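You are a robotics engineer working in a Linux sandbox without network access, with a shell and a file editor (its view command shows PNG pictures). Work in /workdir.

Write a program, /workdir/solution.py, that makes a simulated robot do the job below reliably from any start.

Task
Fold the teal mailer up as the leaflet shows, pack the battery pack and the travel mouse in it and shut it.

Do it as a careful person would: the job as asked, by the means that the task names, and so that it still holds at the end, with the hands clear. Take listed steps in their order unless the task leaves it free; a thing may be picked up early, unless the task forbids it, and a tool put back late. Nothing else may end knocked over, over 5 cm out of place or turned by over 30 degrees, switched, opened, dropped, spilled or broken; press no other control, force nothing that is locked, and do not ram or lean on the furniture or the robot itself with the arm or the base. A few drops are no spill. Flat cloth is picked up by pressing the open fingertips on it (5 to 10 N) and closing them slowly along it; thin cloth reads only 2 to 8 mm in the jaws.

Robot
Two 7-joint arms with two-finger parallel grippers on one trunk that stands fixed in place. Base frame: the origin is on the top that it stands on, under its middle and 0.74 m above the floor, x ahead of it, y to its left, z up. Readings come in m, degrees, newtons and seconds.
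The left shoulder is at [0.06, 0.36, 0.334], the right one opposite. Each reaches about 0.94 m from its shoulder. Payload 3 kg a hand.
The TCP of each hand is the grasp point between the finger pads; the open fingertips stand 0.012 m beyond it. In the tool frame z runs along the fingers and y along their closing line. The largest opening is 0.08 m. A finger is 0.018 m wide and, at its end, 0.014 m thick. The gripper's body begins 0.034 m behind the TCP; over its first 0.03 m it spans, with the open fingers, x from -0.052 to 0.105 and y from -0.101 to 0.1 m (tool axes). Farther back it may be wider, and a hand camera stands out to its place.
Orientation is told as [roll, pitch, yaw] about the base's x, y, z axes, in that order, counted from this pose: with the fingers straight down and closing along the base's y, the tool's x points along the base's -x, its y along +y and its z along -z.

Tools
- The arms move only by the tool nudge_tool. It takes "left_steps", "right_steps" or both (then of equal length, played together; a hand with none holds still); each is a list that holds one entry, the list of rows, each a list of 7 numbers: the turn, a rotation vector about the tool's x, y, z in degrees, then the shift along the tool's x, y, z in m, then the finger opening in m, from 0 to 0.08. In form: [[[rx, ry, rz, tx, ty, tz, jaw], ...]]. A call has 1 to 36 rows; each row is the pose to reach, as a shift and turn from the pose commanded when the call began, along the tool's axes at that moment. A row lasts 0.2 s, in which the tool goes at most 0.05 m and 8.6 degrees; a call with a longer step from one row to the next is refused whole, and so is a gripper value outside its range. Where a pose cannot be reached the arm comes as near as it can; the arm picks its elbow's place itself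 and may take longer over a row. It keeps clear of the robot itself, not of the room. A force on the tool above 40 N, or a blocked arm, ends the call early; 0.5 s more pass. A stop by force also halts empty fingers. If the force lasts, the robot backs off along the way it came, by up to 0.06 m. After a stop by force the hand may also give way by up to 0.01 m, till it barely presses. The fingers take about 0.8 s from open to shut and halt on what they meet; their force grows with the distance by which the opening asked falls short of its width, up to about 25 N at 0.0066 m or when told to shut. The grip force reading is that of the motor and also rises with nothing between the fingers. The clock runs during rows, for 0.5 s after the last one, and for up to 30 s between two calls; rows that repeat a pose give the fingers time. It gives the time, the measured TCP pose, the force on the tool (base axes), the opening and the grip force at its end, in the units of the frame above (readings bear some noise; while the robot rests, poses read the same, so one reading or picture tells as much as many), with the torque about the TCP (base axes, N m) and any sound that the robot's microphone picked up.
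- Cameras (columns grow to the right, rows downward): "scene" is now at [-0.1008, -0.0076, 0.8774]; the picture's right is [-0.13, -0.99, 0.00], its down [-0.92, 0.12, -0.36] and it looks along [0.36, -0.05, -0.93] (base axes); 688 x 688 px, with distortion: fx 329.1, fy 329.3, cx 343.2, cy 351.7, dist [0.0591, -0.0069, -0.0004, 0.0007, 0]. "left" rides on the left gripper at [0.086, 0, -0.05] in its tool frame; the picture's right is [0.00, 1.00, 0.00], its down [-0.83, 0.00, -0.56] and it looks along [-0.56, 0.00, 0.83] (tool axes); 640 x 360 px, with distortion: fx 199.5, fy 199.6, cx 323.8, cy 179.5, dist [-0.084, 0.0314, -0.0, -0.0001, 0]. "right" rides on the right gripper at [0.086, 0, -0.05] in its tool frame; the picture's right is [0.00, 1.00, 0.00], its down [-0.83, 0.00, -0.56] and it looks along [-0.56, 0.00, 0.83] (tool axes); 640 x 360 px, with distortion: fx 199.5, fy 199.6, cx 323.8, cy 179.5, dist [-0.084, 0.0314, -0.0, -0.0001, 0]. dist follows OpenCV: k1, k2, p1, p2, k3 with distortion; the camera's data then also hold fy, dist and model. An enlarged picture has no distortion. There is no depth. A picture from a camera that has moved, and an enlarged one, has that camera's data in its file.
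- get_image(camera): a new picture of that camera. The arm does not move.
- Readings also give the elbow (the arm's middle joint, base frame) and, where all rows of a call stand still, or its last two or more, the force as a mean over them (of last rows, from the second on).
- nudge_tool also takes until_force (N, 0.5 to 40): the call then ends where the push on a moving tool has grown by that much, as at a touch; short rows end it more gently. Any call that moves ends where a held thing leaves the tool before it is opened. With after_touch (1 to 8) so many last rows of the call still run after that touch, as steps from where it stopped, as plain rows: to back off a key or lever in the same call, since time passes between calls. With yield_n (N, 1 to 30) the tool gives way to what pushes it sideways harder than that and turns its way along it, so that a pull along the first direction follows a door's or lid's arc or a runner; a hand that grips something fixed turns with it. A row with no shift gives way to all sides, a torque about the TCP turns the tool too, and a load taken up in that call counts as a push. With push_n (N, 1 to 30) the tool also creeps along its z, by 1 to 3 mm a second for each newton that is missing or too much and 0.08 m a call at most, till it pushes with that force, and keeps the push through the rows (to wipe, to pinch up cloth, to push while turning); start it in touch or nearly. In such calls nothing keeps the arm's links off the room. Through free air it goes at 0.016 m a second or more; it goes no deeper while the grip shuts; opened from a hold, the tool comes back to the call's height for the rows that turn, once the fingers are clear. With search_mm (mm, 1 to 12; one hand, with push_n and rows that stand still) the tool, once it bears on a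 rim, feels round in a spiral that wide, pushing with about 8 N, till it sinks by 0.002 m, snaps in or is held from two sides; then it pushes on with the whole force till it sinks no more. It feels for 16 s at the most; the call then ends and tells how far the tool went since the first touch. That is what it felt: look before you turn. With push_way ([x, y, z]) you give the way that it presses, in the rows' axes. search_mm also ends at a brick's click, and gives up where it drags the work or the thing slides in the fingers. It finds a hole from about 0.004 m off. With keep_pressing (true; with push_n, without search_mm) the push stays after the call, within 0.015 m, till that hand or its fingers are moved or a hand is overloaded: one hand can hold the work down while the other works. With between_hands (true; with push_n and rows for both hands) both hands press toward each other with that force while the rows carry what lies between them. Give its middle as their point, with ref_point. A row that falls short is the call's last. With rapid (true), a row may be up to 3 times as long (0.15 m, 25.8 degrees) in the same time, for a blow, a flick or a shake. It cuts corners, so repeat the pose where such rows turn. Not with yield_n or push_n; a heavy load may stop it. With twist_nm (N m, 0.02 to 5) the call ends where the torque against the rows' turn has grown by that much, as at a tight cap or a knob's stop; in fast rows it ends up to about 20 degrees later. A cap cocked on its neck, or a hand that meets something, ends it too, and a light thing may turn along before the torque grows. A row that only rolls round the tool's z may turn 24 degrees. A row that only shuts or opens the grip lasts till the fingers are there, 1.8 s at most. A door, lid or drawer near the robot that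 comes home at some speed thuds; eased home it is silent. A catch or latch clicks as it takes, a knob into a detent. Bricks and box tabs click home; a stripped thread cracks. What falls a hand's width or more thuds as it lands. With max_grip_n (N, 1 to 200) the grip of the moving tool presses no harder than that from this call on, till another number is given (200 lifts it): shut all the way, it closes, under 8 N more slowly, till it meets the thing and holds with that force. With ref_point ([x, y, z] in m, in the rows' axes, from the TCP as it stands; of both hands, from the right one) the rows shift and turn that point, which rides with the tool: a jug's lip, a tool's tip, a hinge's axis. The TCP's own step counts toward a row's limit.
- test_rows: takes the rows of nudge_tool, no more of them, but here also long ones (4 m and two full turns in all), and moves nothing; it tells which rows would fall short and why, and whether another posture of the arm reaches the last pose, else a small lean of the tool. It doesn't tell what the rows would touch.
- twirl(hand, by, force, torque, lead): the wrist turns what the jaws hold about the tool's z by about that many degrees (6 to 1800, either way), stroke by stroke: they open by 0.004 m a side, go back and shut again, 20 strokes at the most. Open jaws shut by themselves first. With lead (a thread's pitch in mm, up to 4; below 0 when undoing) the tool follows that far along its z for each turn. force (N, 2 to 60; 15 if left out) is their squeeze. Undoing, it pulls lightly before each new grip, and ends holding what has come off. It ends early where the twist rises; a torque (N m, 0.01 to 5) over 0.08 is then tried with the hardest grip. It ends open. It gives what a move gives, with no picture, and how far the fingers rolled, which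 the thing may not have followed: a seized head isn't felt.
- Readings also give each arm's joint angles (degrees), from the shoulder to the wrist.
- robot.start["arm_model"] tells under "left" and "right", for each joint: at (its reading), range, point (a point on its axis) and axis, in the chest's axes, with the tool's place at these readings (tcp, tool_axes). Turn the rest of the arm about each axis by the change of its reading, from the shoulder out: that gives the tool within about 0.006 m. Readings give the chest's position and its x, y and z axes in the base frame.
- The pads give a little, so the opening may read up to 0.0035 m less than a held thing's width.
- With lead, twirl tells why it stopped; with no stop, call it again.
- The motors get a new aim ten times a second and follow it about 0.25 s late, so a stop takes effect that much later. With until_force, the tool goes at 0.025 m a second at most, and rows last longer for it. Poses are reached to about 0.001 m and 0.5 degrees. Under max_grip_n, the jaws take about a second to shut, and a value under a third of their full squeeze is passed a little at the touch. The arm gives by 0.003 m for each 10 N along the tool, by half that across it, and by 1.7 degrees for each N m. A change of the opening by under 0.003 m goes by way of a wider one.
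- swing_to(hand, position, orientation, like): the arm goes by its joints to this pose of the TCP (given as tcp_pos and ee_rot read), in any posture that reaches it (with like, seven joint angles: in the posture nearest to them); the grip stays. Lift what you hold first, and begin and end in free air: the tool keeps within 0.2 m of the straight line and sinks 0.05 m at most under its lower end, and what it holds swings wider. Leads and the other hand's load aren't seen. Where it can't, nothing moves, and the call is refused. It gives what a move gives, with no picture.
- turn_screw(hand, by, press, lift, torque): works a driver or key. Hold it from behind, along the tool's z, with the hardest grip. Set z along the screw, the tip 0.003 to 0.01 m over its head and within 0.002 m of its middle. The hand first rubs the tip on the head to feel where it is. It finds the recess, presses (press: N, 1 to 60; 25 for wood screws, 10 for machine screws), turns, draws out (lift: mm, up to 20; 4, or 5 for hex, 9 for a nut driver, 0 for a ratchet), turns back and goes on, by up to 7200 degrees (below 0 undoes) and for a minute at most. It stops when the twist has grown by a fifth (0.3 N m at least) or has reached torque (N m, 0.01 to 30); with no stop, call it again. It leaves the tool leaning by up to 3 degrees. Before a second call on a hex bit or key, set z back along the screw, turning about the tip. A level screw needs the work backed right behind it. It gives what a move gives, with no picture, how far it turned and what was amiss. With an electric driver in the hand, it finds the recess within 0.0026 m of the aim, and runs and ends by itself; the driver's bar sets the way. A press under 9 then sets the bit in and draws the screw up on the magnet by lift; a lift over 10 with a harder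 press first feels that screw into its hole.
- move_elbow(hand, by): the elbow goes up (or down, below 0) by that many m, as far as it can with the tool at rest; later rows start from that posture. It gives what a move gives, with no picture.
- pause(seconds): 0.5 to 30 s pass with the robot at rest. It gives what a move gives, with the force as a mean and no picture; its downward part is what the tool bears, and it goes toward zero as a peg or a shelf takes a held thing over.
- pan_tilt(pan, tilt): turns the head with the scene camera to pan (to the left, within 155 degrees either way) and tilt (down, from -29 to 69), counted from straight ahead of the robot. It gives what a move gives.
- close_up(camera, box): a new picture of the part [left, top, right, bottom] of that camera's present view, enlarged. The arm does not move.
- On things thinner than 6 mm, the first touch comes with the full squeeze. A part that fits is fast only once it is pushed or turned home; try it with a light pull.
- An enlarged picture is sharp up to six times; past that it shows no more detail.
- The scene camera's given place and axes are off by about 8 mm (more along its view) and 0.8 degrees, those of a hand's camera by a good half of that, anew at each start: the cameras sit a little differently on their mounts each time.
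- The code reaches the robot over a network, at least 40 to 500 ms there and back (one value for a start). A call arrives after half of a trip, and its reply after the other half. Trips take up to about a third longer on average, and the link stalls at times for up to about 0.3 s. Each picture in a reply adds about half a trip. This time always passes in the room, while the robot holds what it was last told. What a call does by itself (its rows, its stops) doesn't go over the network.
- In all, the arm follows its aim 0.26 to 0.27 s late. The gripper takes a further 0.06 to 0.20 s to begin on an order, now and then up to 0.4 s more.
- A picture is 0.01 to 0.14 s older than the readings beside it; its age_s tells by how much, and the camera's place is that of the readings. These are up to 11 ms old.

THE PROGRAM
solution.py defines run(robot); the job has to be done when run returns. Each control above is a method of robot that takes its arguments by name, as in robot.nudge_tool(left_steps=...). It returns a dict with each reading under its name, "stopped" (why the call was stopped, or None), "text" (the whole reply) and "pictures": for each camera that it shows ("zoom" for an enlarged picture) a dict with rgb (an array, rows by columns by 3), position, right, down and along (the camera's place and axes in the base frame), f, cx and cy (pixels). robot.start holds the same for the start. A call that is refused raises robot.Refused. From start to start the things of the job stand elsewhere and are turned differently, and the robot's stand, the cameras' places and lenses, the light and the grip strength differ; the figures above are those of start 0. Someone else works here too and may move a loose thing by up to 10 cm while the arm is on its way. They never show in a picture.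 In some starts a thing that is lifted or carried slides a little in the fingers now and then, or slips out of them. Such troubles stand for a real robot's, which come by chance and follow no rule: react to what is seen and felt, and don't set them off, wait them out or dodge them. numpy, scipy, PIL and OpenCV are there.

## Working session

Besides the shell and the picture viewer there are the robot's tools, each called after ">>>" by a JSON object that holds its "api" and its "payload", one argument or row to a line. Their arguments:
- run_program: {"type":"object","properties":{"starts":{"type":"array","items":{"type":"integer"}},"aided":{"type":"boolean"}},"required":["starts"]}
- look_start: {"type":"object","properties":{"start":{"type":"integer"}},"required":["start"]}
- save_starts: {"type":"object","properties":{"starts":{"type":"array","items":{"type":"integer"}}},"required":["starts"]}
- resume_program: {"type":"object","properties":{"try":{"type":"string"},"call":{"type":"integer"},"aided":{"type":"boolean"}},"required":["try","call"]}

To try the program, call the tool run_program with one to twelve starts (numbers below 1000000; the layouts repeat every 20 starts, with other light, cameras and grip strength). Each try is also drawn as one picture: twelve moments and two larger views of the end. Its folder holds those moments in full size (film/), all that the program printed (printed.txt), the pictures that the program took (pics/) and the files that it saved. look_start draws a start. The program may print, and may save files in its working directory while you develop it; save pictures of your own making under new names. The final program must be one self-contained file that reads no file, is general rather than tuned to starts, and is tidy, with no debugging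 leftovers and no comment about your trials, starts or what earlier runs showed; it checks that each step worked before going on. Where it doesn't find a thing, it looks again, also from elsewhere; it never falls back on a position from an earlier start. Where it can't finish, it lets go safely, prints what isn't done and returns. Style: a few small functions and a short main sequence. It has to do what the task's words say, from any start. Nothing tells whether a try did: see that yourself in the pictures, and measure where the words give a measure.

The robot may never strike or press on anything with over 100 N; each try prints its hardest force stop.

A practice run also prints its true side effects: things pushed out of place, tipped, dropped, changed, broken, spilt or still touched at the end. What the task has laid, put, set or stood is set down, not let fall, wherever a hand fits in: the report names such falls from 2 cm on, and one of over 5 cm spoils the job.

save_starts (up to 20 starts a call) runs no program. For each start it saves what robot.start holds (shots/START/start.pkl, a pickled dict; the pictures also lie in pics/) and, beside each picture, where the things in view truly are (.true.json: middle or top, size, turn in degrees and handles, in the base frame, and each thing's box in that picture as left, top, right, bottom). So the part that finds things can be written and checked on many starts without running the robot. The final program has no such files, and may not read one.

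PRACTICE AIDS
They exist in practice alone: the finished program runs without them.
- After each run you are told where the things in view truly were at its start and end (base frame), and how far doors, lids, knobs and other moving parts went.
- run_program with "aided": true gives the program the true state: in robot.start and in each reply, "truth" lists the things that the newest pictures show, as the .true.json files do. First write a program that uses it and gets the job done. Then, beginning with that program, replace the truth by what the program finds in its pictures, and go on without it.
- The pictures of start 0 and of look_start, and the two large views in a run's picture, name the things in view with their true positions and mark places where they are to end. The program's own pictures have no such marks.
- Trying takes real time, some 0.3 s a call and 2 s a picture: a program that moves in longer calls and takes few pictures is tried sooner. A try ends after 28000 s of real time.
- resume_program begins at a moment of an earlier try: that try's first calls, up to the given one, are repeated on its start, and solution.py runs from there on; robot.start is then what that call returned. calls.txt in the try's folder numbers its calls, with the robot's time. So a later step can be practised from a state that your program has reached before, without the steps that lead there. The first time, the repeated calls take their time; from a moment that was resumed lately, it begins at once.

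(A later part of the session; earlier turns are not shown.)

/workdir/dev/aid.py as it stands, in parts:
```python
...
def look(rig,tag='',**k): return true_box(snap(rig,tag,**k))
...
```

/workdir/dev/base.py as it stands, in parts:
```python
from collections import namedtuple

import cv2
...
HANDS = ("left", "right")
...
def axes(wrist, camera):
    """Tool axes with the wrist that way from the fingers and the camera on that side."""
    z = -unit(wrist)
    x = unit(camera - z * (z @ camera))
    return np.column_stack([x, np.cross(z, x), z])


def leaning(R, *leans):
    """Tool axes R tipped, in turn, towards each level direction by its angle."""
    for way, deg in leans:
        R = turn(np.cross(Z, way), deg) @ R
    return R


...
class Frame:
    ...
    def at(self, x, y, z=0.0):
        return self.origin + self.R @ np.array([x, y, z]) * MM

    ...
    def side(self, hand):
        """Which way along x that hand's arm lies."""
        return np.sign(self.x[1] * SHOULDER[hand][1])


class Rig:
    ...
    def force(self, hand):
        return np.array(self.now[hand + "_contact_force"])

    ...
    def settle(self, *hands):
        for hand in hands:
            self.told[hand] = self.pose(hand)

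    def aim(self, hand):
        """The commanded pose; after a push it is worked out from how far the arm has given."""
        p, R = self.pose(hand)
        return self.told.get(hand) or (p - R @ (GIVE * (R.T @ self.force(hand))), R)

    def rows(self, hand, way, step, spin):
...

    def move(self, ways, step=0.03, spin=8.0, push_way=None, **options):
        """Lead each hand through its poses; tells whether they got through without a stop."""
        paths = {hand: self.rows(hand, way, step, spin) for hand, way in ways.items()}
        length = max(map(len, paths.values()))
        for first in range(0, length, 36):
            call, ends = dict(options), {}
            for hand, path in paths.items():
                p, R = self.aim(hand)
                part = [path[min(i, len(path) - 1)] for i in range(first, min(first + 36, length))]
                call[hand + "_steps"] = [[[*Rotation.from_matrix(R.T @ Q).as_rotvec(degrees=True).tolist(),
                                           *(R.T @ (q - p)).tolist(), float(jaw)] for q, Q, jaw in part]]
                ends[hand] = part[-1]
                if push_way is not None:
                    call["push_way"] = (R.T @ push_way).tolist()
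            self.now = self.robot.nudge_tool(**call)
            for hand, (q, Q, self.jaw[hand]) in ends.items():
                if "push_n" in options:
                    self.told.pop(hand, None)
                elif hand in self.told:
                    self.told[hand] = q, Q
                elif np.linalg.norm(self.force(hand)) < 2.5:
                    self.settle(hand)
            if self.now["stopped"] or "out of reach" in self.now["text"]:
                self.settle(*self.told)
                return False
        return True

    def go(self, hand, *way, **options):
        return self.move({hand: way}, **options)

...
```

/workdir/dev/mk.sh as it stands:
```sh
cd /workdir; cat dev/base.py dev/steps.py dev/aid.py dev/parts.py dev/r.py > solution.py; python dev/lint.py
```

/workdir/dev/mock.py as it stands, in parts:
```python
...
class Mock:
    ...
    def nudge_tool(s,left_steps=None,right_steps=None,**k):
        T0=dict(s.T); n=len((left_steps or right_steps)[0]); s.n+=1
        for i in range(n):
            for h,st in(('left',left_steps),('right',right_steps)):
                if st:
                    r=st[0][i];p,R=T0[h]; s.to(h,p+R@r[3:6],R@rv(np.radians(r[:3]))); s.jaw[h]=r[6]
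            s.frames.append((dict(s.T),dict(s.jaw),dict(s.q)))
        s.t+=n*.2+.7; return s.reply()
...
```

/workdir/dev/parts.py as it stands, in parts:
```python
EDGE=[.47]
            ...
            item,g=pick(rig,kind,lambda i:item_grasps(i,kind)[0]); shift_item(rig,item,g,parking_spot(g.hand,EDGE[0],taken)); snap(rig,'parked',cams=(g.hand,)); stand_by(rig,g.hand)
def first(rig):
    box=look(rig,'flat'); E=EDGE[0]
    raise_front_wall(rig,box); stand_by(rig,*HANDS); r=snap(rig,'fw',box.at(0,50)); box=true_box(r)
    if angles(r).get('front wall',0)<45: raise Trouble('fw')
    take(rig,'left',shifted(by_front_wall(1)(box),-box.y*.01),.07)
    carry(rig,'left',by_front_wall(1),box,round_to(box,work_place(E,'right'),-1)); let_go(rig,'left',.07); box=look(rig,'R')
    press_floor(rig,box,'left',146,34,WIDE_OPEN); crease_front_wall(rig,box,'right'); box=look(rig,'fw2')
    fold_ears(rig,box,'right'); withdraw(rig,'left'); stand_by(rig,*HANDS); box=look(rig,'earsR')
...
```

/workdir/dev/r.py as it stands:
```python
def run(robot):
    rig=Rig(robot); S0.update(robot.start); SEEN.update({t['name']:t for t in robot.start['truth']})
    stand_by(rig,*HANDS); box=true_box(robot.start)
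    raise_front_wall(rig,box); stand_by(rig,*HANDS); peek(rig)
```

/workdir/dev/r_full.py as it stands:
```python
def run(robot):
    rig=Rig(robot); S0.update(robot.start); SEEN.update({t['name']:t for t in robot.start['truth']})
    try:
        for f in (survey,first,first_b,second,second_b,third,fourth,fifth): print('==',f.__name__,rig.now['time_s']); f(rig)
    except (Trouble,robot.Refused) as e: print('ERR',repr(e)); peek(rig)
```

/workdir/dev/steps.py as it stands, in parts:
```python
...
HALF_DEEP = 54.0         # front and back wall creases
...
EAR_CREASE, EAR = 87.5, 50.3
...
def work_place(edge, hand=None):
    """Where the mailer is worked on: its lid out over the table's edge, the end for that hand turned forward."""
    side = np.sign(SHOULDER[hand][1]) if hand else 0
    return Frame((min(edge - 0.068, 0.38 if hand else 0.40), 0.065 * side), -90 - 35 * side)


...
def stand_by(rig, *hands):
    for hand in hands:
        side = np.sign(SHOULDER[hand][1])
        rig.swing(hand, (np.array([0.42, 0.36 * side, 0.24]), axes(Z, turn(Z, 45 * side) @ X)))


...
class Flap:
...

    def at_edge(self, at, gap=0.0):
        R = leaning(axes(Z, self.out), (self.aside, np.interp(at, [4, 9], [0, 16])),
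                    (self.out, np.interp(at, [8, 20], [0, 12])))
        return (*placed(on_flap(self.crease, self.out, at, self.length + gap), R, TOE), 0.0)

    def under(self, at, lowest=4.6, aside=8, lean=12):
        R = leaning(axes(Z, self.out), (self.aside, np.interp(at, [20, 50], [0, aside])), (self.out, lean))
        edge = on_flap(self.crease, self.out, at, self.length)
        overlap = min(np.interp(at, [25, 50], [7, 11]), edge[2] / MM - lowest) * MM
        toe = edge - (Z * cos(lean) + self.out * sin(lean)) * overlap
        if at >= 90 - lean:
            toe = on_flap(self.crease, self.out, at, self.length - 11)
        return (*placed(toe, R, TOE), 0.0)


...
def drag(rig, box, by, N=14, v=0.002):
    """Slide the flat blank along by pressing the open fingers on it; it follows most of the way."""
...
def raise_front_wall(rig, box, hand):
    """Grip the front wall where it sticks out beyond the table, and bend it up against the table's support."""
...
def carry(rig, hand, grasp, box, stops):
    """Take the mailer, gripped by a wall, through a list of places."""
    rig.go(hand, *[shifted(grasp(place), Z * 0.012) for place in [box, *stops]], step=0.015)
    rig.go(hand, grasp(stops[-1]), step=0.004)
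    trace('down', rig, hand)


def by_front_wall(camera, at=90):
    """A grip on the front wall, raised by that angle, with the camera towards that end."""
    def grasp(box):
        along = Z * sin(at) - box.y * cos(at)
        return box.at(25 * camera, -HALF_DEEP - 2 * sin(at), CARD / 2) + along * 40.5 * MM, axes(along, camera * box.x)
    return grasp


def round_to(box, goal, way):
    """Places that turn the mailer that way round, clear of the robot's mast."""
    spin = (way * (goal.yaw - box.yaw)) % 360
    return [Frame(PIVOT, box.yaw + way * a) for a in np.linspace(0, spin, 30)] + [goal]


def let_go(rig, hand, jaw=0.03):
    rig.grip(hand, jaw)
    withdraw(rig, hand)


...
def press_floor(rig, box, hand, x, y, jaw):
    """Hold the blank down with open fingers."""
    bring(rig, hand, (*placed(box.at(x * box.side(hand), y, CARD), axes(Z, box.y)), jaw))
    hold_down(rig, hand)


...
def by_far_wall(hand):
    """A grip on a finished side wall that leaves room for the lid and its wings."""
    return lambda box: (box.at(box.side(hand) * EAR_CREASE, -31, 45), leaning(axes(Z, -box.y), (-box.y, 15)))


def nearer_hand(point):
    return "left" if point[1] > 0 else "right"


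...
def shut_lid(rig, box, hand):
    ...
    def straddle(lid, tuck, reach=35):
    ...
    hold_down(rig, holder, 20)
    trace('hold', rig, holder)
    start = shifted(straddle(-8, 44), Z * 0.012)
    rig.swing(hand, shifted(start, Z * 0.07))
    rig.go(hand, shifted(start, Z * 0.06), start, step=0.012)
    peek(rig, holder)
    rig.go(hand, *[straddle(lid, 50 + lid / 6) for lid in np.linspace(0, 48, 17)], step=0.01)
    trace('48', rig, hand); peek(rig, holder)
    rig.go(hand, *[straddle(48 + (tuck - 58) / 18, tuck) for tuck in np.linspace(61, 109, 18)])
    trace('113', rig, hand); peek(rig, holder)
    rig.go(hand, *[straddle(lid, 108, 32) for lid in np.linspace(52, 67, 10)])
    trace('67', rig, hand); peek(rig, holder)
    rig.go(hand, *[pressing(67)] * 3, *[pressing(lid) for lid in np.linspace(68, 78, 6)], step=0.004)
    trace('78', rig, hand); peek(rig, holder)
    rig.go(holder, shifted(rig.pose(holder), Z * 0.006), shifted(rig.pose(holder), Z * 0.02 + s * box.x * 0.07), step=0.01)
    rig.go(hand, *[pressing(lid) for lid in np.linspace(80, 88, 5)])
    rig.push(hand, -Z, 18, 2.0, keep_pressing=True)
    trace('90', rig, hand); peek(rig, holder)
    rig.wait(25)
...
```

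View /workdir/pics/m.png

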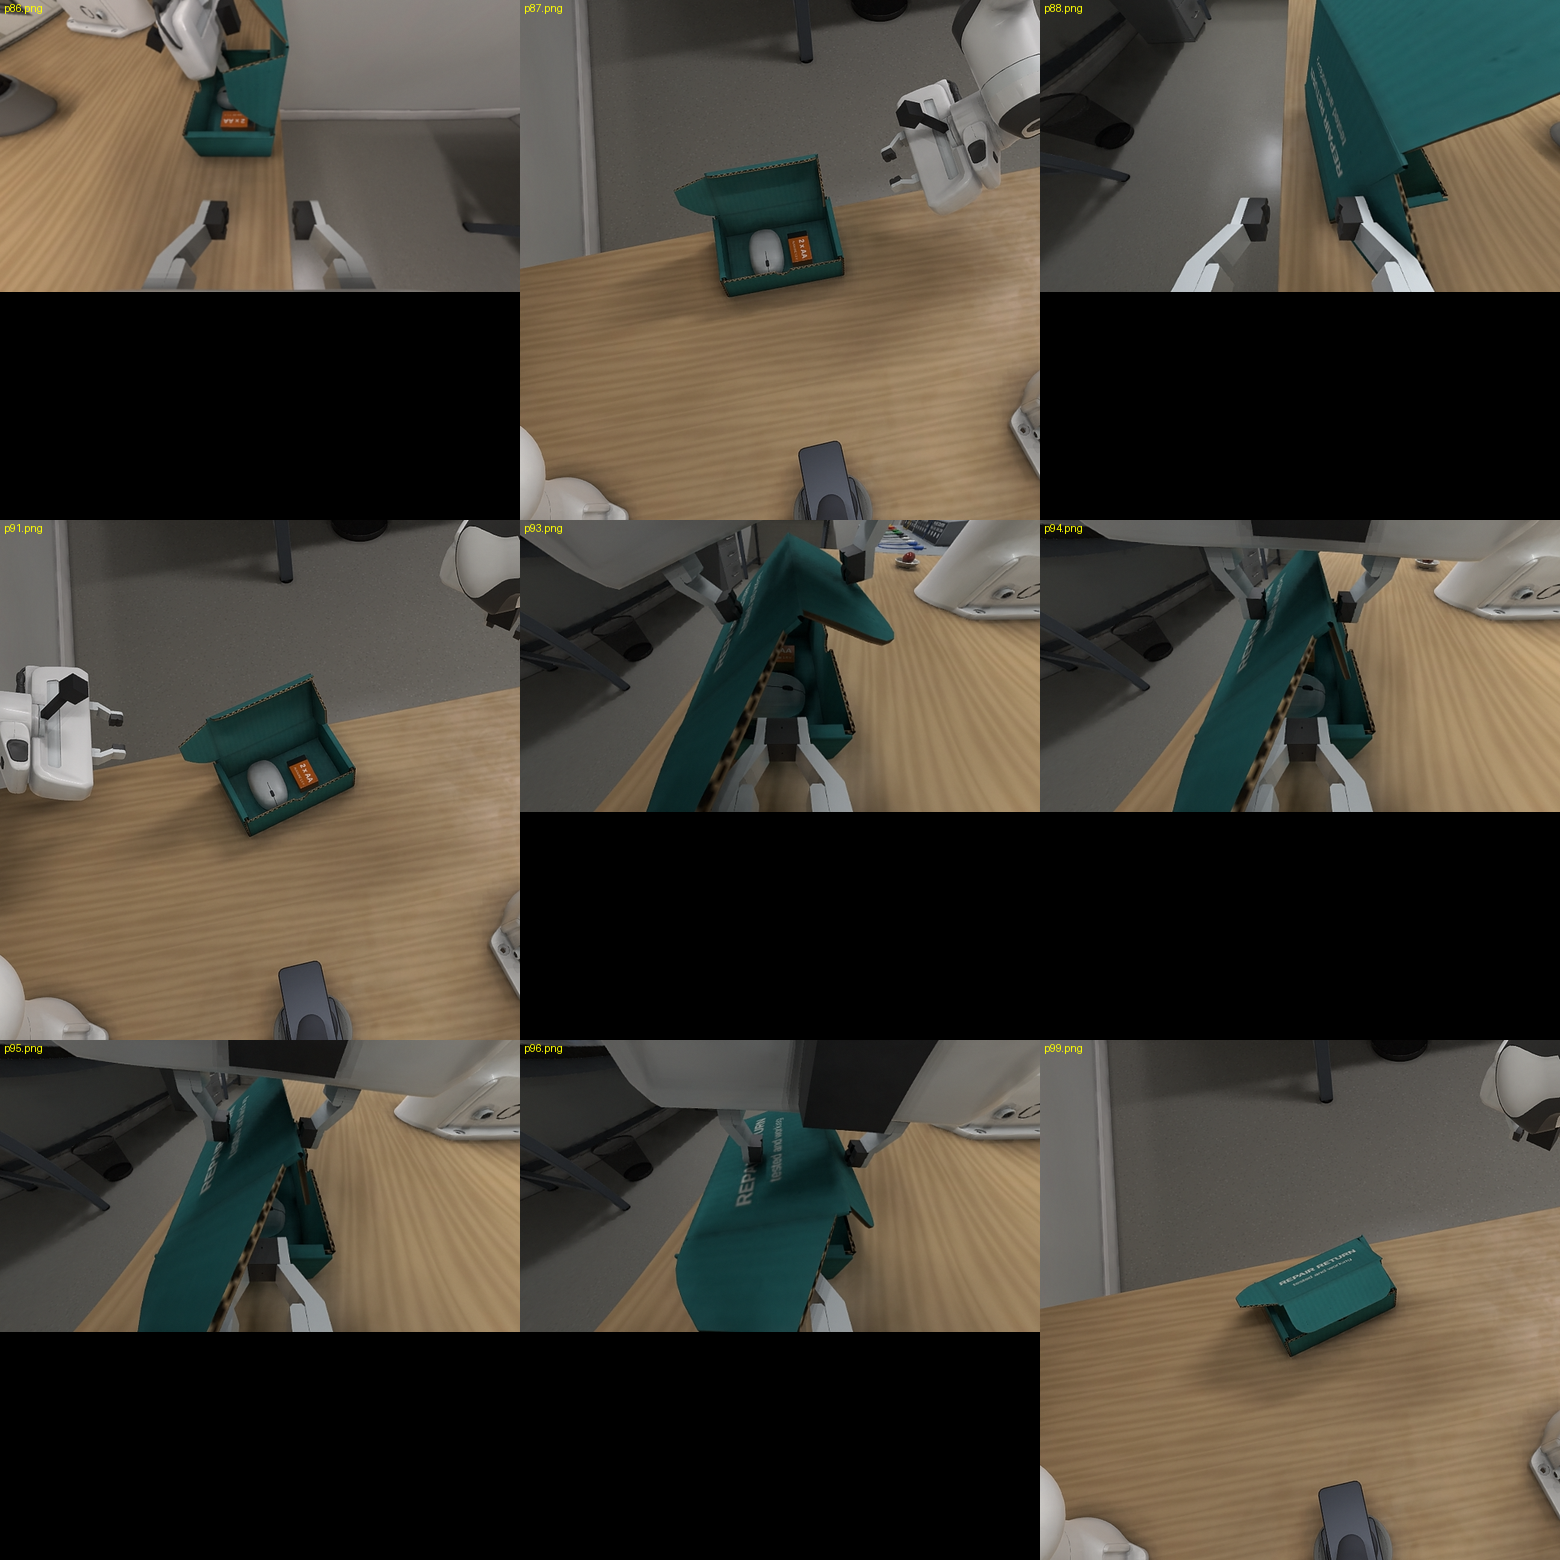

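```bash
cd /workdir && python - <<'E'
import re
s=open('dev/base.py').read()
s=s.replace("from collections import namedtuple\n","import re\nfrom collections import namedtuple\n")
old=s[s.index("    def move(self, ways"):s.index("    def go(self")]
new='''    def move(self, ways, step=0.03, spin=8.0, push_way=None, carrying=False, **options):
        """Lead each hand through its poses; tells whether they got through without a stop."""
        paths = {hand: self.rows(hand, way, step, spin) for hand, way in ways.items()}
        length, first = max(map(len, paths.values())), 0
        while first < length:
            call, ends = dict(options), {}
            for hand, path in paths.items():
                p, R = self.aim(hand)
                part = [path[min(i, len(path) - 1)] for i in range(first, min(first + 36, length))]
                call[hand + "_steps"] = [[[*Rotation.from_matrix(R.T @ Q).as_rotvec(degrees=True).tolist(),
                                           *(R.T @ (q - p)).tolist(), float(jaw)] for q, Q, jaw in part]]
                ends[hand] = part[-1]
                if push_way is not None:
                    call["push_way"] = (R.T @ push_way).tolist()
            self.now = self.robot.nudge_tool(**call)
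            for hand, (q, Q, self.jaw[hand]) in ends.items():
                if "push_n" in options:
                    self.told.pop(hand, None)
                elif hand in self.told:
                    self.told[hand] = q, Q
                elif np.linalg.norm(self.force(hand)) < 2.5:
                    self.settle(hand)
            first += 36
            if self.now["stopped"] or "out of reach" in self.now["text"]:
                self.settle(*self.told)
                # Card that slides along the jaws is reported as a lost load, which only matters when carrying.
                slid = re.search(r"row (\\d+).*left the tool", self.now["stopped"] or "")
                if carrying or not slid:
                    return False
                first += max(1, int(slid[1]) - 2) - 36
        return True

'''
s=s.replace(old,new); open('dev/base.py','w').write(s)
s=open('dev/steps.py').read()
s=s.replace("(box.at(box.side(hand) * EAR_CREASE, -31, 45), leaning(axes(Z, -box.y), (-box.y, 15)))","(box.at(box.side(hand) * EAR_CREASE, -33, 49), leaning(axes(Z, -box.y), (-box.y, 25)))")
s=s.replace("""    rig.go(hand, *[straddle(48 + (tuck - 58) / 18, tuck) for tuck in np.linspace(61, 109, 18)])""","""    rig.go(hand, *[straddle(48 + (tuck - 58) / 18, tuck) for tuck in np.linspace(61, 100, 15)])""")
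s=s.replace("straddle(lid, 108, 32)","straddle(lid, 100, 32)")
a=s.index("    def at_edge("); b=s.index("    def under(")
s=s[:a]+s[b:]
open('dev/steps.py','w').write(s)
s=open('dev/parts.py').read()
a=s.index("def first(rig):"); b=s.index("    press_floor(rig,box,'left',146")
s=s[:a]+'''def zero(rig):
    box=look(rig,'flat'); E=EDGE[0]
    for k in range(7):
        c=box.at(0,-HALF_DEEP); by=np.array([E+.015-c[0],np.clip(c[1],-.07,.07)-c[1],0])
        if abs(by[0])<.012 and abs(by[1])<.06: break
        by=by*min(1.25,.12/np.linalg.norm(by)); N,v=DR[k%len(DR)]
        h=drag(rig,box,by,N,v); b0=box; box=look(rig,'dragged'); print('DRAG',N,v,by,(box.at(0,45)-b0.at(0,45)),round(box.yaw-b0.yaw,1))
    stand_by(rig,*HANDS); box=look(rig,'edge'); h=nearer_hand(box.at(0,-350))
    raise_front_wall(rig,box,h)
    carry(rig,h,by_front_wall(box.side(h)),box,round_to(box,work_place(E,'right'),-1)); let_go(rig,h,.07); stand_by(rig,h)
DR=[(14,.002),(18,.002),(14,.0026)]
def first(rig):
    box=look(rig,'R')
'''+s[b:]
open('dev/parts.py','w').write(s)
s=open('dev/r_full.py').read().replace("survey,first,","survey,zero,first,"); open('dev/r_full.py','w').write(s)
open('dev/r.py','w').write(s.replace("survey,zero,first,first_b,second,second_b,third,fourth,fifth","survey,zero,lambda r:look(r,'R')"))
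E
sh dev/mk.sh
```

```text
lint ok 961 lines
```

>>> {"api": "run_program", "payload": {
  "starts": [9,15,11,3],
  "aided": true
}}

```text
start 9: the program ran to its end; ended at 188 s after 110 calls; force stops 6, the hardest at 40 N; side effects: none; picture: runs/067_start9/film.png
truly, at the start (base frame, m): teal mailer middle [0.257, -0.142, 0.002], turned 111.0 degrees; battery pack middle [0.416, 0.007, 0.008], turned -121.0 degrees; teal mailer inside top [0.253, -0.144, 0.003], turned 111.0 degrees; travel mouse middle [0.301, -0.479, 0.013], turned 95.0 degrees; teal mailer front wall middle [0.335, -0.113, 0.002], turned to 0.0 degrees (shut 90.0, open 0.0); teal mailer right front ear middle [0.295, -0.01, 0.002], turned to -0.0 degrees (shut 90.0, open 0.0); teal mailer left front ear middle [0.373, -0.218, 0.002], turned to -0.0 degrees (shut 90.0, open 0.0); teal mailer left inner wall middle [0.322, -0.316, 0.002], turned to 0.0 degrees (shut 90.0, open 0.0); teal mailer right outer wall middle [0.214, -0.03, 0.002], turned to -0.0 degrees (shut 90.0, open 0.0); teal mailer left wall top middle [0.311, -0.286, 0.002], turned to 0.0 degrees (shut 90.0, open 0.0); teal mailer right wall top middle [0.203, 0.001, 0.002], turned to 0.0 degrees (shut 90.0, open 0.0); teal mailer right inner wall middle [0.192, 0.031, 0.002], turned to 0.0 degrees (shut 90.0, open 0.0); teal mailer left outer wall middle [0.299, -0.255, 0.002], turned to -0.0 degrees (shut 90.0, open 0.0)
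truly, at the end (base frame, m): teal mailer middle [0.384, -0.063, 0.002], turned -55.0 degrees; battery pack middle [0.393, 0.372, 0.008], turned -74.0 degrees; teal mailer inside top [0.387, -0.06, 0.003], turned -55.0 degrees; travel mouse middle [0.301, -0.479, 0.013], turned 95.0 degrees; teal mailer right front ear middle [0.392, -0.193, 0.026], turned to 0.0 degrees (shut 90.0, open 0.0); teal mailer right inner wall middle [0.491, -0.214, 0.002], turned to -0.0 degrees (shut 90.0, open 0.0); teal mailer right wall top middle [0.472, -0.188, 0.002], turned to -0.0 degrees (shut 90.0, open 0.0); teal mailer right outer wall middle [0.453, -0.161, 0.002], turned to 0.1 degrees (shut 90.0, open 0.0); teal mailer left lid wing middle [0.46, 0.116, 0.002], turned to 0.4 degrees (shut 90.0, open 0.0); teal mailer front wall middle [0.328, -0.102, 0.027], turned to 59.9 degrees (shut 90.0, open 0.0); teal mailer right back ear middle [0.515, -0.106, 0.002], turned to 0.2 degrees (shut 90.0, open 0.0); teal mailer left back ear middle [0.386, 0.076, 0.002], turned to 0.2 degrees (shut 90.0, open 0.0); teal mailer left inner wall middle [0.276, 0.089, 0.002], turned to -0.0 degrees (shut 90.0, open 0.0); teal mailer left wall top middle [0.295, 0.062, 0.002], turned to -0.0 degrees (shut 90.0, open 0.0); teal mailer tuck flap middle [0.582, 0.079, 0.002], turned to 0.1 degrees (shut 90.0, open 0.0); teal mailer lid middle [0.518, 0.033, 0.002], turned to 0.1 degrees (shut 90.0, open 0.0)
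truly, parts that move: teal mailer front wall turns from 90 (shut) to 0 (open) degrees: 0 at the start, 0 to 117.8 on the way, 59.9 at the end; teal mailer right front ear turns from 90 (shut) to 0 (open) degrees: -0 at the start, -0 to -0 on the way, 0 at the end; teal mailer left front ear turns from 90 (shut) to 0 (open) degrees: -0 at the start, -0 to -0 on the way, 0 at the end; teal mailer left inner wall turns from 90 (shut) to 0 (open) degrees: 0 at the start, 0 to 0 on the way, -0 at the end; teal mailer right outer wall turns from 90 (shut) to 0 (open) degrees: -0 at the start, -0 to 0.2 on the way, 0.1 at the end; teal mailer left wall top turns from 90 (shut) to 0 (open) degrees: 0 at the start, 0 to 0 on the way, -0 at the end; teal mailer right wall top turns from 90 (shut) to 0 (open) degrees: 0 at the start, 0 to 0 on the way, -0 at the end; teal mailer right inner wall turns from 90 (shut) to 0 (open) degrees: 0 at the start, 0 to 0 on the way, -0 at the end
rce on the tool passed its limit at 40 N (the readings are from after the stop); the commanded pose is now the mea
dragged t=95 l p[0.3249, -0.1266, 0.0154] d[-0.1  0.1 -0.1] F[-0.7, 0.8, -0.2] g0.0802 q[ 61  34   1 124  -1  22 -28]
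  p12 dragged   @[0.323, -0.125, 0.002] 110.0 tilt0
DRAG 14 0.0026 [0.1143 0.0367 0.    ] [0.0447 0.014  0.    ] -0.1
STOP 110.6 stopped in row 35 (left hand): the force on the tool passed its limit at 40 N (the readings are from after the stop); the commanded pose is now the me
dragged t=111 l p[0.3417, -0.1221, 0.0152] d[0.  0.2 0.1] F[0.1, 1.1, 0.3] g0.0802 q[ 58  35   2 123  -3  22 -28]
  p13 dragged   @[0.356, -0.116, 0.002] 110.0 tilt0
DRAG 14 0.002 [0.1141 0.0371 0.    ] [0.0327 0.009  0.    ] -0.6
STOP 121.2 stopped in row 10 (left hand): the force on the tool passed its limit at 40 N (the readings are from after the stop); the commanded pose is now the me
dragged t=121 l p[0.3267, -0.1297, 0.0156] d[0.  0.  0.3] F[0.2, 0.1, 1.0] g0.0799 q[ 59  35   2 123  -3  22 -27]
  p14 dragged   @[0.365, -0.115, 0.002] 110.0 tilt0
DRAG 18 0.002 [0.0981 0.0353 0.    ] [0.0095 0.0015 0.    ] -0.0
dragged t=137 l p[0.4082, -0.0992, 0.0152] d[-0.8 -0.2  4.4] F[-5.3, -1.3, 14.6] g0.08 q[ 50  37   2 119  -3  24 -35]
  p15 dragged   @[0.415, -0.096, 0.002] 110.0 tilt0
DRAG 14 0.0026 [0.0862 0.0335 0.    ] [0.05   0.0192 0.    ] 0.2
STOP 146.9 stopped in row 7 (left hand): the force on the tool passed its limit at 40 N (the readings are from after the stop); the commanded pose is now the mea
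dragged t=147 l p[0.3797, -0.1106, 0.0154] d[-0.   0.   0.5] F[-0.1, 0.0, 1.7] g0.0799 q[ 54  36   2 121  -2  23 -33]
  p16 dragged   @[0.421, -0.095, 0.002] 110.0 tilt0
DRAG 14 0.002 [0.0239 0.009  0.    ] [0.0055 0.001  0.    ] -0.2
  p17 edge   @[0.421, -0.095, 0.002] 110.0 tilt0
  p18 l   @[0.42, -0.095, 0.012] 110.0 tilt3
grip t=164 l p[0.4946, -0.0418, 0.0269] d[-0.1  0.1  1. ] F[-1.5, -1.5, 1.9] g0.0026 q[ 31  55  -1  84  39  84 -60]
  p19 l FW=34  @[0.419, -0.095, 0.002] 110.0 tilt1
folded t=169 l p[0.447, -0.0588, 0.0393] d[0.2 0.2 2. ] F[-0.8, 1.7, 4.0] g0.0025 q[ 98  45 -43 126   5  15 -10]
  p20 l FW=118  @[0.423, -0.094, 0.002] 110.0 tilt0
upright t=171 l p[0.4659, -0.0523, 0.0443] d[0.9 0.2 2.3] F[0.6, -1.6, 4.3] g0.0027 q[ 63  34 -17 119  19  29 -38]
down t=182 l p[0.3489, -0.1178, 0.0441] d[ 0.4 -0.2  2.1] F[0.2, 0.5, 4.8] g0.0027 q[  43   32   14  124  -18   26 -164]
== <lambda> 187.4
  p21 R FW=60  @[0.384, -0.063, 0.002] -55.0 tilt0

start 15: the program ran to its end; ended at 152 s after 78 calls; force stops 1, the hardest at 40 N; side effects: none; picture: runs/067_start15/film.png
truly, at the start (base frame, m): teal mailer middle [0.3, 0.21, 0.002], turned 75.0 degrees; battery pack middle [0.312, 0.546, 0.008], turned 105.0 degrees; teal mailer inside top [0.296, 0.211, 0.003], turned 75.0 degrees; travel mouse middle [0.164, -0.145, 0.013], turned -160.0 degrees; teal mailer right inner wall middle [0.347, 0.39, 0.002], turned to 0.0 degrees (shut 90.0, open 0.0); teal mailer right wall top middle [0.339, 0.358, 0.002], turned to 0.0 degrees (shut 90.0, open 0.0); teal mailer right outer wall middle [0.331, 0.327, 0.002], turned to -0.0 degrees (shut 90.0, open 0.0); teal mailer right front ear middle [0.408, 0.297, 0.002], turned to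 -0.0 degrees (shut 90.0, open 0.0); teal mailer left front ear middle [0.351, 0.082, 0.002], turned to -0.0 degrees (shut 90.0, open 0.0); teal mailer front wall middle [0.38, 0.189, 0.002], turned to 0.0 degrees (shut 90.0, open 0.0); teal mailer right back ear middle [0.249, 0.339, 0.002], turned to 0.0 degrees (shut 90.0, open 0.0)
truly, at the end (base frame, m): teal mailer middle [0.355, -0.062, 0.002], turned -56.0 degrees; battery pack middle [0.312, 0.546, 0.008], turned 105.0 degrees; teal mailer inside top [0.359, -0.06, 0.003], turned -56.0 degrees; travel mouse middle [0.395, -0.373, 0.013], turned 134.0 degrees; teal mailer right front ear middle [0.361, -0.193, 0.026], turned to 0.0 degrees (shut 90.0, open 0.0); teal mailer right inner wall middle [0.46, -0.216, 0.002], turned to -0.0 degrees (shut 90.0, open 0.0); teal mailer right wall top middle [0.442, -0.189, 0.002], turned to -0.0 degrees (shut 90.0, open 0.0); teal mailer right outer wall middle [0.423, -0.162, 0.002], turned to 0.3 degrees (shut 90.0, open 0.0); teal mailer left lid wing middle [0.436, 0.115, 0.002], turned to 0.4 degrees (shut 90.0, open 0.0); teal mailer right back ear middle [0.486, -0.108, 0.002], turned to 0.1 degrees (shut 90.0, open 0.0); teal mailer front wall middle [0.298, -0.101, 0.027], turned to 59.9 degrees (shut 90.0, open 0.0); teal mailer left back ear middle [0.361, 0.076, 0.002], turned to 0.1 degrees (shut 90.0, open 0.0); teal mailer tuck flap middle [0.557, 0.075, 0.002], turned to 0.2 degrees (shut 90.0, open 0.0); teal mailer left inner wall middle [0.251, 0.091, 0.002], turned to -0.0 degrees (shut 90.0, open 0.0); teal mailer left wall top middle [0.269, 0.064, 0.002], turned to -0.0 degrees (shut 90.0, open 0.0); teal mailer right lid wing middle [0.549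, -0.053, 0.002], turned to 0.2 degrees (shut 90.0, open 0.0)
truly, parts that move: teal mailer right inner wall turns from 90 (shut) to 0 (open) degrees: 0 at the start, 0 to 0 on the way, -0 at the end; teal mailer right wall top turns from 90 (shut) to 0 (open) degrees: 0 at the start, 0 to 0 on the way, -0 at the end; teal mailer right outer wall turns from 90 (shut) to 0 (open) degrees: -0 at the start, -0 to 0.4 on the way, 0.3 at the end; teal mailer right front ear turns from 90 (shut) to 0 (open) degrees: -0 at the start, -0 to -0 on the way, 0 at the end; teal mailer left front ear turns from 90 (shut) to 0 (open) degrees: -0 at the start, -0 to -0 on the way, 0 at the end; teal mailer front wall turns from 90 (shut) to 0 (open) degrees: 0 at the start, 0 to 117.1 on the way, 59.9 at the end; teal mailer right back ear turns from 90 (shut) to 0 (open) degrees: 0 at the start, 0 to 0.1 on the way, 0.1 at the end; teal mailer back wall turns from 90 (shut) to 0 (open) degrees: -0 at the start, -0 to 2.7 on the way, 0 at the end
== survey 0.0
  p01 start   @[0.3, 0.21, 0.002] 75.0 tilt0
  p02 calib   @[0.3, 0.21, 0.002] 75.0 tilt0
  p03 calib   @[0.3, 0.21, 0.002] 75.0 tilt0
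  p04 calib   @[0.3, 0.21, 0.002] 75.0 tilt0
  p05 calib   @[0.3, 0.21, 0.002] 75.0 tilt0
  p06 calib   @[0.3, 0.21, 0.002] 75.0 tilt0
  p07 low   @[0.3, 0.21, 0.002] 75.0 tilt0
item t=41 r p[0.162, -0.1408, 0.0212] d[-0.3 -0.5 -0.3] F[0.3, 0.1, -0.8] g0.05 q[ 66  12   0 166 -40  25  -4]
shifted t=48 r p[0.3963, -0.368, 0.0211] d[-0.1  0.2 -0.9] F[0.3, -0.4, -0.2] g0.05 q[ 29  20 -24 152 -14  29 -25]
  p08 parked   @[0.3, 0.21, 0.002] 75.0 tilt0
== zero 55.3
  p09 flat   @[0.3, 0.21, 0.002] 75.0 tilt0
dragged t=78 r p[0.3218, 0.123, 0.0151] d[-0.6  0.8  4.6] F[-4.2, 5.1, 15.5] g0.08 q[ 58  34   3 125  -4  21 -26]
  p10 dragged   @[0.343, 0.137, 0.002] 74.0 tilt0
DRAG 14 0.002 [ 0.0657 -0.1004  0.    ] [ 0.0437 -0.0726  0.    ] -0.9
STOP 91.2 stopped in row 21 (right hand): the force on the tool passed its limit at 40 N (the readings are from after the stop); the commanded pose is now the m
dragged t=91 r p[0.3208, 0.1251, 0.0154] d[-0.  -0.   0.4] F[0.0, -0.2, 1.2] g0.0799 q[ 59  34   2 124  -3  21 -26]
  p11 dragged   @[0.36, 0.116, 0.002] 75.0 tilt0
DRAG 18 0.002 [ 0.0496 -0.0656  0.    ] [ 0.0162 -0.0216  0.    ] 0.2
dragged t=104 r p[0.3442, 0.0922, 0.0154] d[-0.7  0.7  4.6] F[-5.0, 4.6, 15.3] g0.08 q[ 55  32   2 128  -3  19 -30]
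  p12 dragged   @[0.382, 0.085, 0.002] 75.0 tilt0
DRAG 14 0.0026 [ 0.0292 -0.0389  0.    ] [ 0.022  -0.0307  0.    ] -0.0
  p13 edge   @[0.382, 0.085, 0.002] 75.0 tilt0
  p14 r   @[0.381, 0.085, 0.012] 74.0 tilt3
grip t=122 r p[0.4587, 0.0369, 0.0278] d[-0.7 -0.6  1.9] F[-0.6, 0.4, 1.9] g0.0026 q[ 33  51   0  91  38  82 -62]
  p15 r FW=34  @[0.381, 0.084, 0.003] 75.0 tilt1
folded t=127 r p[0.4104, 0.0506, 0.0391] d[-0.  -0.5  1.8] F[-0.7, 1.0, 2.3] g0.0026 q[103  43 -44 133   5  10 -10]
  p16 r FW=117  @[0.383, 0.084, 0.002] 74.0 tilt0
upright t=129 r p[0.4294, 0.0453, 0.0436] d[ 0.4 -0.6  1.6] F[0.1, -0.6, 0.4] g0.0026 q[ 63  31 -14 126  17  25 -39]
down t=140 r p[0.292, -0.0762, 0.0432] d[0.2 0.4 1.2] F[-2.1, -0.9, 8.9] g0.0026 q[ 96  18 -33 156  51  12  69]
== <lambda> 151.0
  p17 R FW=60  @[0.355, -0.062, 0.002] -56.0 tilt0

start 11: the program ran to its end; ended at 200 s after 109 calls; force stops 11, the hardest at 48 N; side effects: none; picture: runs/067_start11/film.png
truly, at the start (base frame, m): teal mailer middle [0.266, -0.035, 0.002], turned 61.0 degrees; battery pack middle [0.392, 0.258, 0.008], turned -176.0 degrees; teal mailer inside top [0.262, -0.033, 0.003], turned 61.0 degrees; travel mouse middle [0.287, -0.378, 0.013], turned 95.0 degrees; teal mailer left front ear middle [0.283, -0.172, 0.002], turned to -0.0 degrees (shut 90.0, open 0.0); teal mailer front wall middle [0.338, -0.076, 0.002], turned to 0.0 degrees (shut 90.0, open 0.0); teal mailer right front ear middle [0.392, 0.022, 0.002], turned to -0.0 degrees (shut 90.0, open 0.0); teal mailer right inner wall middle [0.357, 0.127, 0.002], turned to 0.0 degrees (shut 90.0, open 0.0)
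truly, at the end (base frame, m): teal mailer middle [0.285, -0.04, 0.002], turned 60.0 degrees; battery pack middle [0.392, 0.372, 0.008], turned -157.0 degrees; teal mailer inside top [0.281, -0.038, 0.003], turned 60.0 degrees; travel mouse middle [0.287, -0.378, 0.013], turned 95.0 degrees; teal mailer left front ear middle [0.301, -0.177, 0.002], turned to 0.0 degrees (shut 90.0, open 0.0); teal mailer right inner wall middle [0.377, 0.121, 0.002], turned to -0.0 degrees (shut 90.0, open 0.0); teal mailer right wall top middle [0.361, 0.093, 0.002], turned to -0.0 degrees (shut 90.0, open 0.0); teal mailer left inner wall middle [0.192, -0.201, 0.002], turned to 0.0 degrees (shut 90.0, open 0.0); teal mailer left wall top middle [0.209, -0.173, 0.002], turned to 0.0 degrees (shut 90.0, open 0.0); teal mailer front wall middle [0.357, -0.082, 0.002], turned to 0.0 degrees (shut 90.0, open 0.0); teal mailer left outer wall middle [0.225, -0.145, 0.002], turned to 0.0 degrees (shut 90.0, open 0.0); teal mailer right back ear middle [0.269, 0.097, 0.002], turned to 0.1 degrees (shut 90.0, open 0.0); teal mailer right outer wall middle [0.345, 0.064, 0.002], turned to 0.0 degrees (shut 90.0, open 0.0); red trackball ball middle [0.114, -0.493, 0.024], turned -147.0 degrees; teal mailer right lid wing middle [0.191, 0.13, 0.002], turned to 0.2 degrees (shut 90.0, open 0.0); small white dish middle [0.114, -0.493, 0.01], turned -147.0 degrees
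truly, parts that move: teal mailer left front ear turns from 90 (shut) to 0 (open) degrees: -0 at the start, -0 to -0 on the way, 0 at the end; teal mailer front wall turns from 90 (shut) to 0 (open) degrees: 0 at the start, 0 to 0 on the way, 0 at the end; teal mailer right front ear turns from 90 (shut) to 0 (open) degrees: -0 at the start, -0 to -0 on the way, 0 at the end; teal mailer right inner wall turns from 90 (shut) to 0 (open) degrees: 0 at the start, 0 to 0 on the way, -0 at the end; teal mailer right wall top turns from 90 (shut) to 0 (open) degrees: 0 at the start, 0 to 0 on the way, -0 at the end; teal mailer right outer wall turns from 90 (shut) to 0 (open) degrees: -0 at the start, -0 to -0 on the way, 0 at the end; teal mailer right back ear turns from 90 (shut) to 0 (open) degrees: 0 at the start, 0 to 0.1 on the way, 0.1 at the end; teal mailer right lid wing turns from 90 (shut) to 0 (open) degrees: 0 at the start, 0 to 0.2 on the way, 0.2 at the end
4.5 stopped in row 4 (left hand): the force on the tool passed its limit at 40 N (the readings are from after the stop); the commanded pose is now the mea
dragged t=124 l p[0.2392, -0.0165, 0.0154] d[ 0.1  0.1 -0.1] F[0.4, 0.6, -0.3] g0.0798 q[ 63  23   1 150  -3   7 -24]
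  p14 dragged   @[0.277, -0.038, 0.002] 60.0 tilt0
DRAG 18 0.002 [0.12 0.   0.  ] [ 0.001  -0.0008  0.    ] 0.0
STOP 136.6 stopped in row 4 (left hand): the force on the tool passed its limit at 40 N (the readings are from after the stop); the commanded pose is now the mea
dragged t=137 l p[0.2424, -0.0142, 0.0155] d[-0.1 -0.  -0. ] F[-0.9, -0.1, -0.1] g0.0797 q[ 63  23   1 150  -2   7 -24]
  p15 dragged   @[0.28, -0.039, 0.002] 60.0 tilt0
DRAG 14 0.0026 [0.12 0.   0.  ] [ 0.003 -0.001  0.   ] 0.0
STOP 146.5 stopped in row 4 (left hand): the force on the tool passed its limit at 40 N (the readings are from after the stop); the commanded pose is now the mea
STOP 148.9 stopped in row 8 (left hand): the force on the tool passed its limit at 40 N (the readings are from after the stop); the commanded pose is now the mea
dragged t=149 l p[0.2522, -0.0166, 0.0152] d[0.  0.2 0.4] F[0.2, 1.1, 1.3] g0.0797 q[ 62  23   0 149  -1   8 -26]
  p16 dragged   @[0.285, -0.04, 0.002] 60.0 tilt0
DRAG 14 0.002 [0.12 0.   0.  ] [ 0.005  -0.0007  0.    ] -0.1
  p17 edge   @[0.285, -0.04, 0.002] 60.0 tilt0
STOP 165.0 stopped in row 5 (right hand): the force on the tool passed its limit at 40 N (the readings are from after the stop); the commanded pose is now the me
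STOP 166.8 stopped in row 5 (right hand): the force on the tool passed its limit at 48 N (the readings are from after the stop); the commanded pose is now the me
  p18 r   @[0.285, -0.04, 0.002] 60.0 tilt0
grip t=169 r p[0.3746, -0.1181, 0.0464] d[ 0.3 -0.5  0.4] F[0.1, 0.1, 0.2] g0.0 q[ 28  26  -4 134  46  62 -73]
  p19 r   @[0.285, -0.04, 0.002] 60.0 tilt0
STOP 171.3 stopped in row 3 (right hand): the force on the tool passed its limit at 40 N (the readings are from after the stop); the commanded pose is now the me
folded t=171 r p[0.3718, -0.1166, 0.0444] d[0. 0. 0.] F[-0.5, 0.7, 0.3] g0.0 q[ 28  25  -4 136  46  60 -73]
  p20 r   @[0.285, -0.04, 0.002] 60.0 tilt0
upright t=176 r p[0.3188, -0.0899, 0.0435] d[-2.1 -0.1  1.5] F[0.9, -0.4, 0.9] g0.0 q[ 61  14 -10 158  21   8 -29]
down t=187 r p[0.3186, -0.0767, 0.0424] d[-1.2 -0.1  0.4] F[0.1, -0.4, -0.1] g0.0 q[ 85  18 -28 154  44  13  70]
== <lambda> 198.2
  p21 R   @[0.285, -0.04, 0.002] 60.0 tilt0

start 3: the program ran to its end; ended at 189 s after 110 calls; force stops 9, the hardest at 49 N; side effects: none; picture: runs/067_start3/film.png
truly, at the start (base frame, m): teal mailer middle [0.29, -0.15, 0.002], turned 68.0 degrees; battery pack middle [0.174, 0.094, 0.008], turned 115.0 degrees; teal mailer inside top [0.286, -0.148, 0.003], turned 68.0 degrees; travel mouse middle [0.305, -0.48, 0.013], turned 96.0 degrees; teal mailer right front ear middle [0.407, -0.078, 0.002], turned to -0.0 degrees (shut 90.0, open 0.0); teal mailer left front ear middle [0.324, -0.284, 0.002], turned to -0.0 degrees (shut 90.0, open 0.0); teal mailer right inner wall middle [0.359, 0.022, 0.002], turned to 0.0 degrees (shut 90.0, open 0.0); teal mailer right wall top middle [0.347, -0.008, 0.002], turned to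 0.0 degrees (shut 90.0, open 0.0); teal mailer left inner wall middle [0.22, -0.322, 0.002], turned to 0.0 degrees (shut 90.0, open 0.0); teal mailer right outer wall middle [0.335, -0.038, 0.002], turned to -0.0 degrees (shut 90.0, open 0.0); teal mailer front wall middle [0.367, -0.181, 0.002], turned to 0.0 degrees (shut 90.0, open 0.0); teal mailer left wall top middle [0.232, -0.292, 0.002], turned to 0.0 degrees (shut 90.0, open 0.0); teal mailer left outer wall middle [0.245, -0.262, 0.002], turned to -0.0 degrees (shut 90.0, open 0.0)
truly, at the end (base frame, m): teal mailer middle [0.344, -0.068, 0.002], turned 67.0 degrees; battery pack middle [0.392, 0.372, 0.008], turned -176.0 degrees; teal mailer inside top [0.34, -0.066, 0.003], turned 67.0 degrees; travel mouse middle [0.305, -0.48, 0.013], turned 96.0 degrees; teal mailer left front ear middle [0.375, -0.202, 0.002], turned to 0.1 degrees (shut 90.0, open 0.0); teal mailer left inner wall middle [0.27, -0.238, 0.002], turned to 0.0 degrees (shut 90.0, open 0.0); teal mailer left wall top middle [0.283, -0.209, 0.002], turned to 0.0 degrees (shut 90.0, open 0.0); teal mailer left outer wall middle [0.296, -0.178, 0.002], turned to 0.2 degrees (shut 90.0, open 0.0); teal mailer right inner wall middle [0.417, 0.103, 0.002], turned to -0.0 degrees (shut 90.0, open 0.0); teal mailer front wall middle [0.42, -0.101, 0.002], turned to 0.2 degrees (shut 90.0, open 0.0); teal mailer right wall top middle [0.404, 0.073, 0.002], turned to -0.0 degrees (shut 90.0, open 0.0); teal mailer left back ear middle [0.224, -0.137, 0.002], turned to 0.5 degrees (shut 90.0, open 0.0); teal mailer right back ear middle [0.312, 0.067, 0.002], turned to 0.1 degrees (shut 90.0, open 0.0); red trackball ball middle [0.151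, -0.554, 0.024], turned 175.0 degrees; teal mailer right outer wall middle [0.391, 0.043, 0.002], turned to 0.0 degrees (shut 90.0, open 0.0); small white dish middle [0.151, -0.554, 0.01], turned 175.0 degrees
truly, parts that move: teal mailer right front ear turns from 90 (shut) to 0 (open) degrees: -0 at the start, -0 to -0 on the way, 0 at the end; teal mailer left front ear turns from 90 (shut) to 0 (open) degrees: -0 at the start, -0 to 0.1 on the way, 0.1 at the end; teal mailer right inner wall turns from 90 (shut) to 0 (open) degrees: 0 at the start, 0 to 0 on the way, -0 at the end; teal mailer right wall top turns from 90 (shut) to 0 (open) degrees: 0 at the start, 0 to 0 on the way, -0 at the end; teal mailer left inner wall turns from 90 (shut) to 0 (open) degrees: 0 at the start, 0 to 0 on the way, 0 at the end; teal mailer right outer wall turns from 90 (shut) to 0 (open) degrees: -0 at the start, -0 to 0.1 on the way, 0 at the end; teal mailer front wall turns from 90 (shut) to 0 (open) degrees: 0 at the start, 0 to 5.8 on the way, 0.2 at the end; teal mailer left wall top turns from 90 (shut) to 0 (open) degrees: 0 at the start, 0 to 0 on the way, 0 at the end
-0.  -0.2  0. ] F[-0.1, -1.0, 0.1] g0.0801 q[ 53  31   1 132  -1  18 -36]
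TXT 134.1 None hardest press of base, trunk or arm so far: 56 N
  p15 dragged   @[0.386, -0.086, 0.002] 67.0 tilt0
DRAG 14 0.0026 [0.096 0.072 0.   ] [0.035  0.0263 0.    ] -0.1
TXT 139.1 None hardest press of base, trunk or arm so far: 56 N
TXT 141.0 None hardest press of base, trunk or arm so far: 56 N
STOP 142.4 stopped in row 4 (left hand): the force on the tool passed its limit at 40 N (the readings are from after the stop); the commanded pose is now the mea
TXT 142.4 None hardest press of base, trunk or arm so far: 56 N
dragged t=142 l p[0.347, -0.068, 0.0154] d[-0.1  0.   0.4] F[-0.9, 0.1, 1.2] g0.08 q[ 55  31   1 132  -2  18 -32]
TXT 144.5 None hardest press of base, trunk or arm so far: 56 N
  p16 dragged   @[0.388, -0.085, 0.002] 67.0 tilt0
DRAG 14 0.002 [0.0612 0.046  0.    ] [0.0015 0.0007 0.    ] 0.1
  p17 edge   @[0.388, -0.085, 0.002] 67.0 tilt0
TXT 156.4 None hardest press of base, trunk or arm so far: 56 N
STOP 158.4 stopped in row 7 (right hand): the force on the tool passed its limit at 49 N (the readings are from after the stop); the commanded pose is now the me
TXT 158.4 None hardest press of base, trunk or arm so far: 56 N
  p18 r   @[0.388, -0.085, 0.002] 67.0 tilt0
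TXT 160.4 None hardest press of base, trunk or arm so far: 56 N
grip t=160 r p[0.4846, -0.151, 0.0082] d[10.1 -2.7  1.2] F[24.3, -1.4, -0.7] g0.0083 q[ 20  43  -5 109  34  74 -75]
  p19 r   @[0.388, -0.086, 0.002] 67.0 tilt0
STOP 161.9 stopped in row 2 (right hand): the force on the tool passed its limit at 45 N (the readings are from after the stop); the commanded pose is now the me
TXT 161.9 None hardest press of base, trunk or arm so far: 56 N
folded t=162 r p[0.484, -0.1504, 0.0132] d[0. 0. 0.] F[0.3, 0.2, 3.1] g0.0066 q[ 20  42  -5 110  34  72 -75]
  p20 r FW=6  @[0.387, -0.086, 0.002] 68.0 tilt0
TXT 166.8 None hardest press of base, trunk or arm so far: 56 N
upright t=167 r p[0.431, -0.1298, 0.0421] d[1.2 0.1 0.1] F[-1.0, -0.2, -1.1] g0.0001 q[ 51  20 -15 147  21  14 -51]
TXT 176.5 None hardest press of base, trunk or arm so far: 56 N
TXT 177.8 None hardest press of base, trunk or arm so far: 56 N
down t=178 r p[0.3212, -0.0763, 0.043] d[1.4 0.3 1. ] F[0.7, 1.0, 0.3] g0.0001 q[ 91  20 -33 153  47  14  68]
TXT 179.5 None hardest press of base, trunk or arm so far: 56 N
TXT 181.3 None hardest press of base, trunk or arm so far: 56 N
== <lambda> 188.3
  p21 R   @[0.344, -0.068, 0.002] 67.0 tilt0
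```

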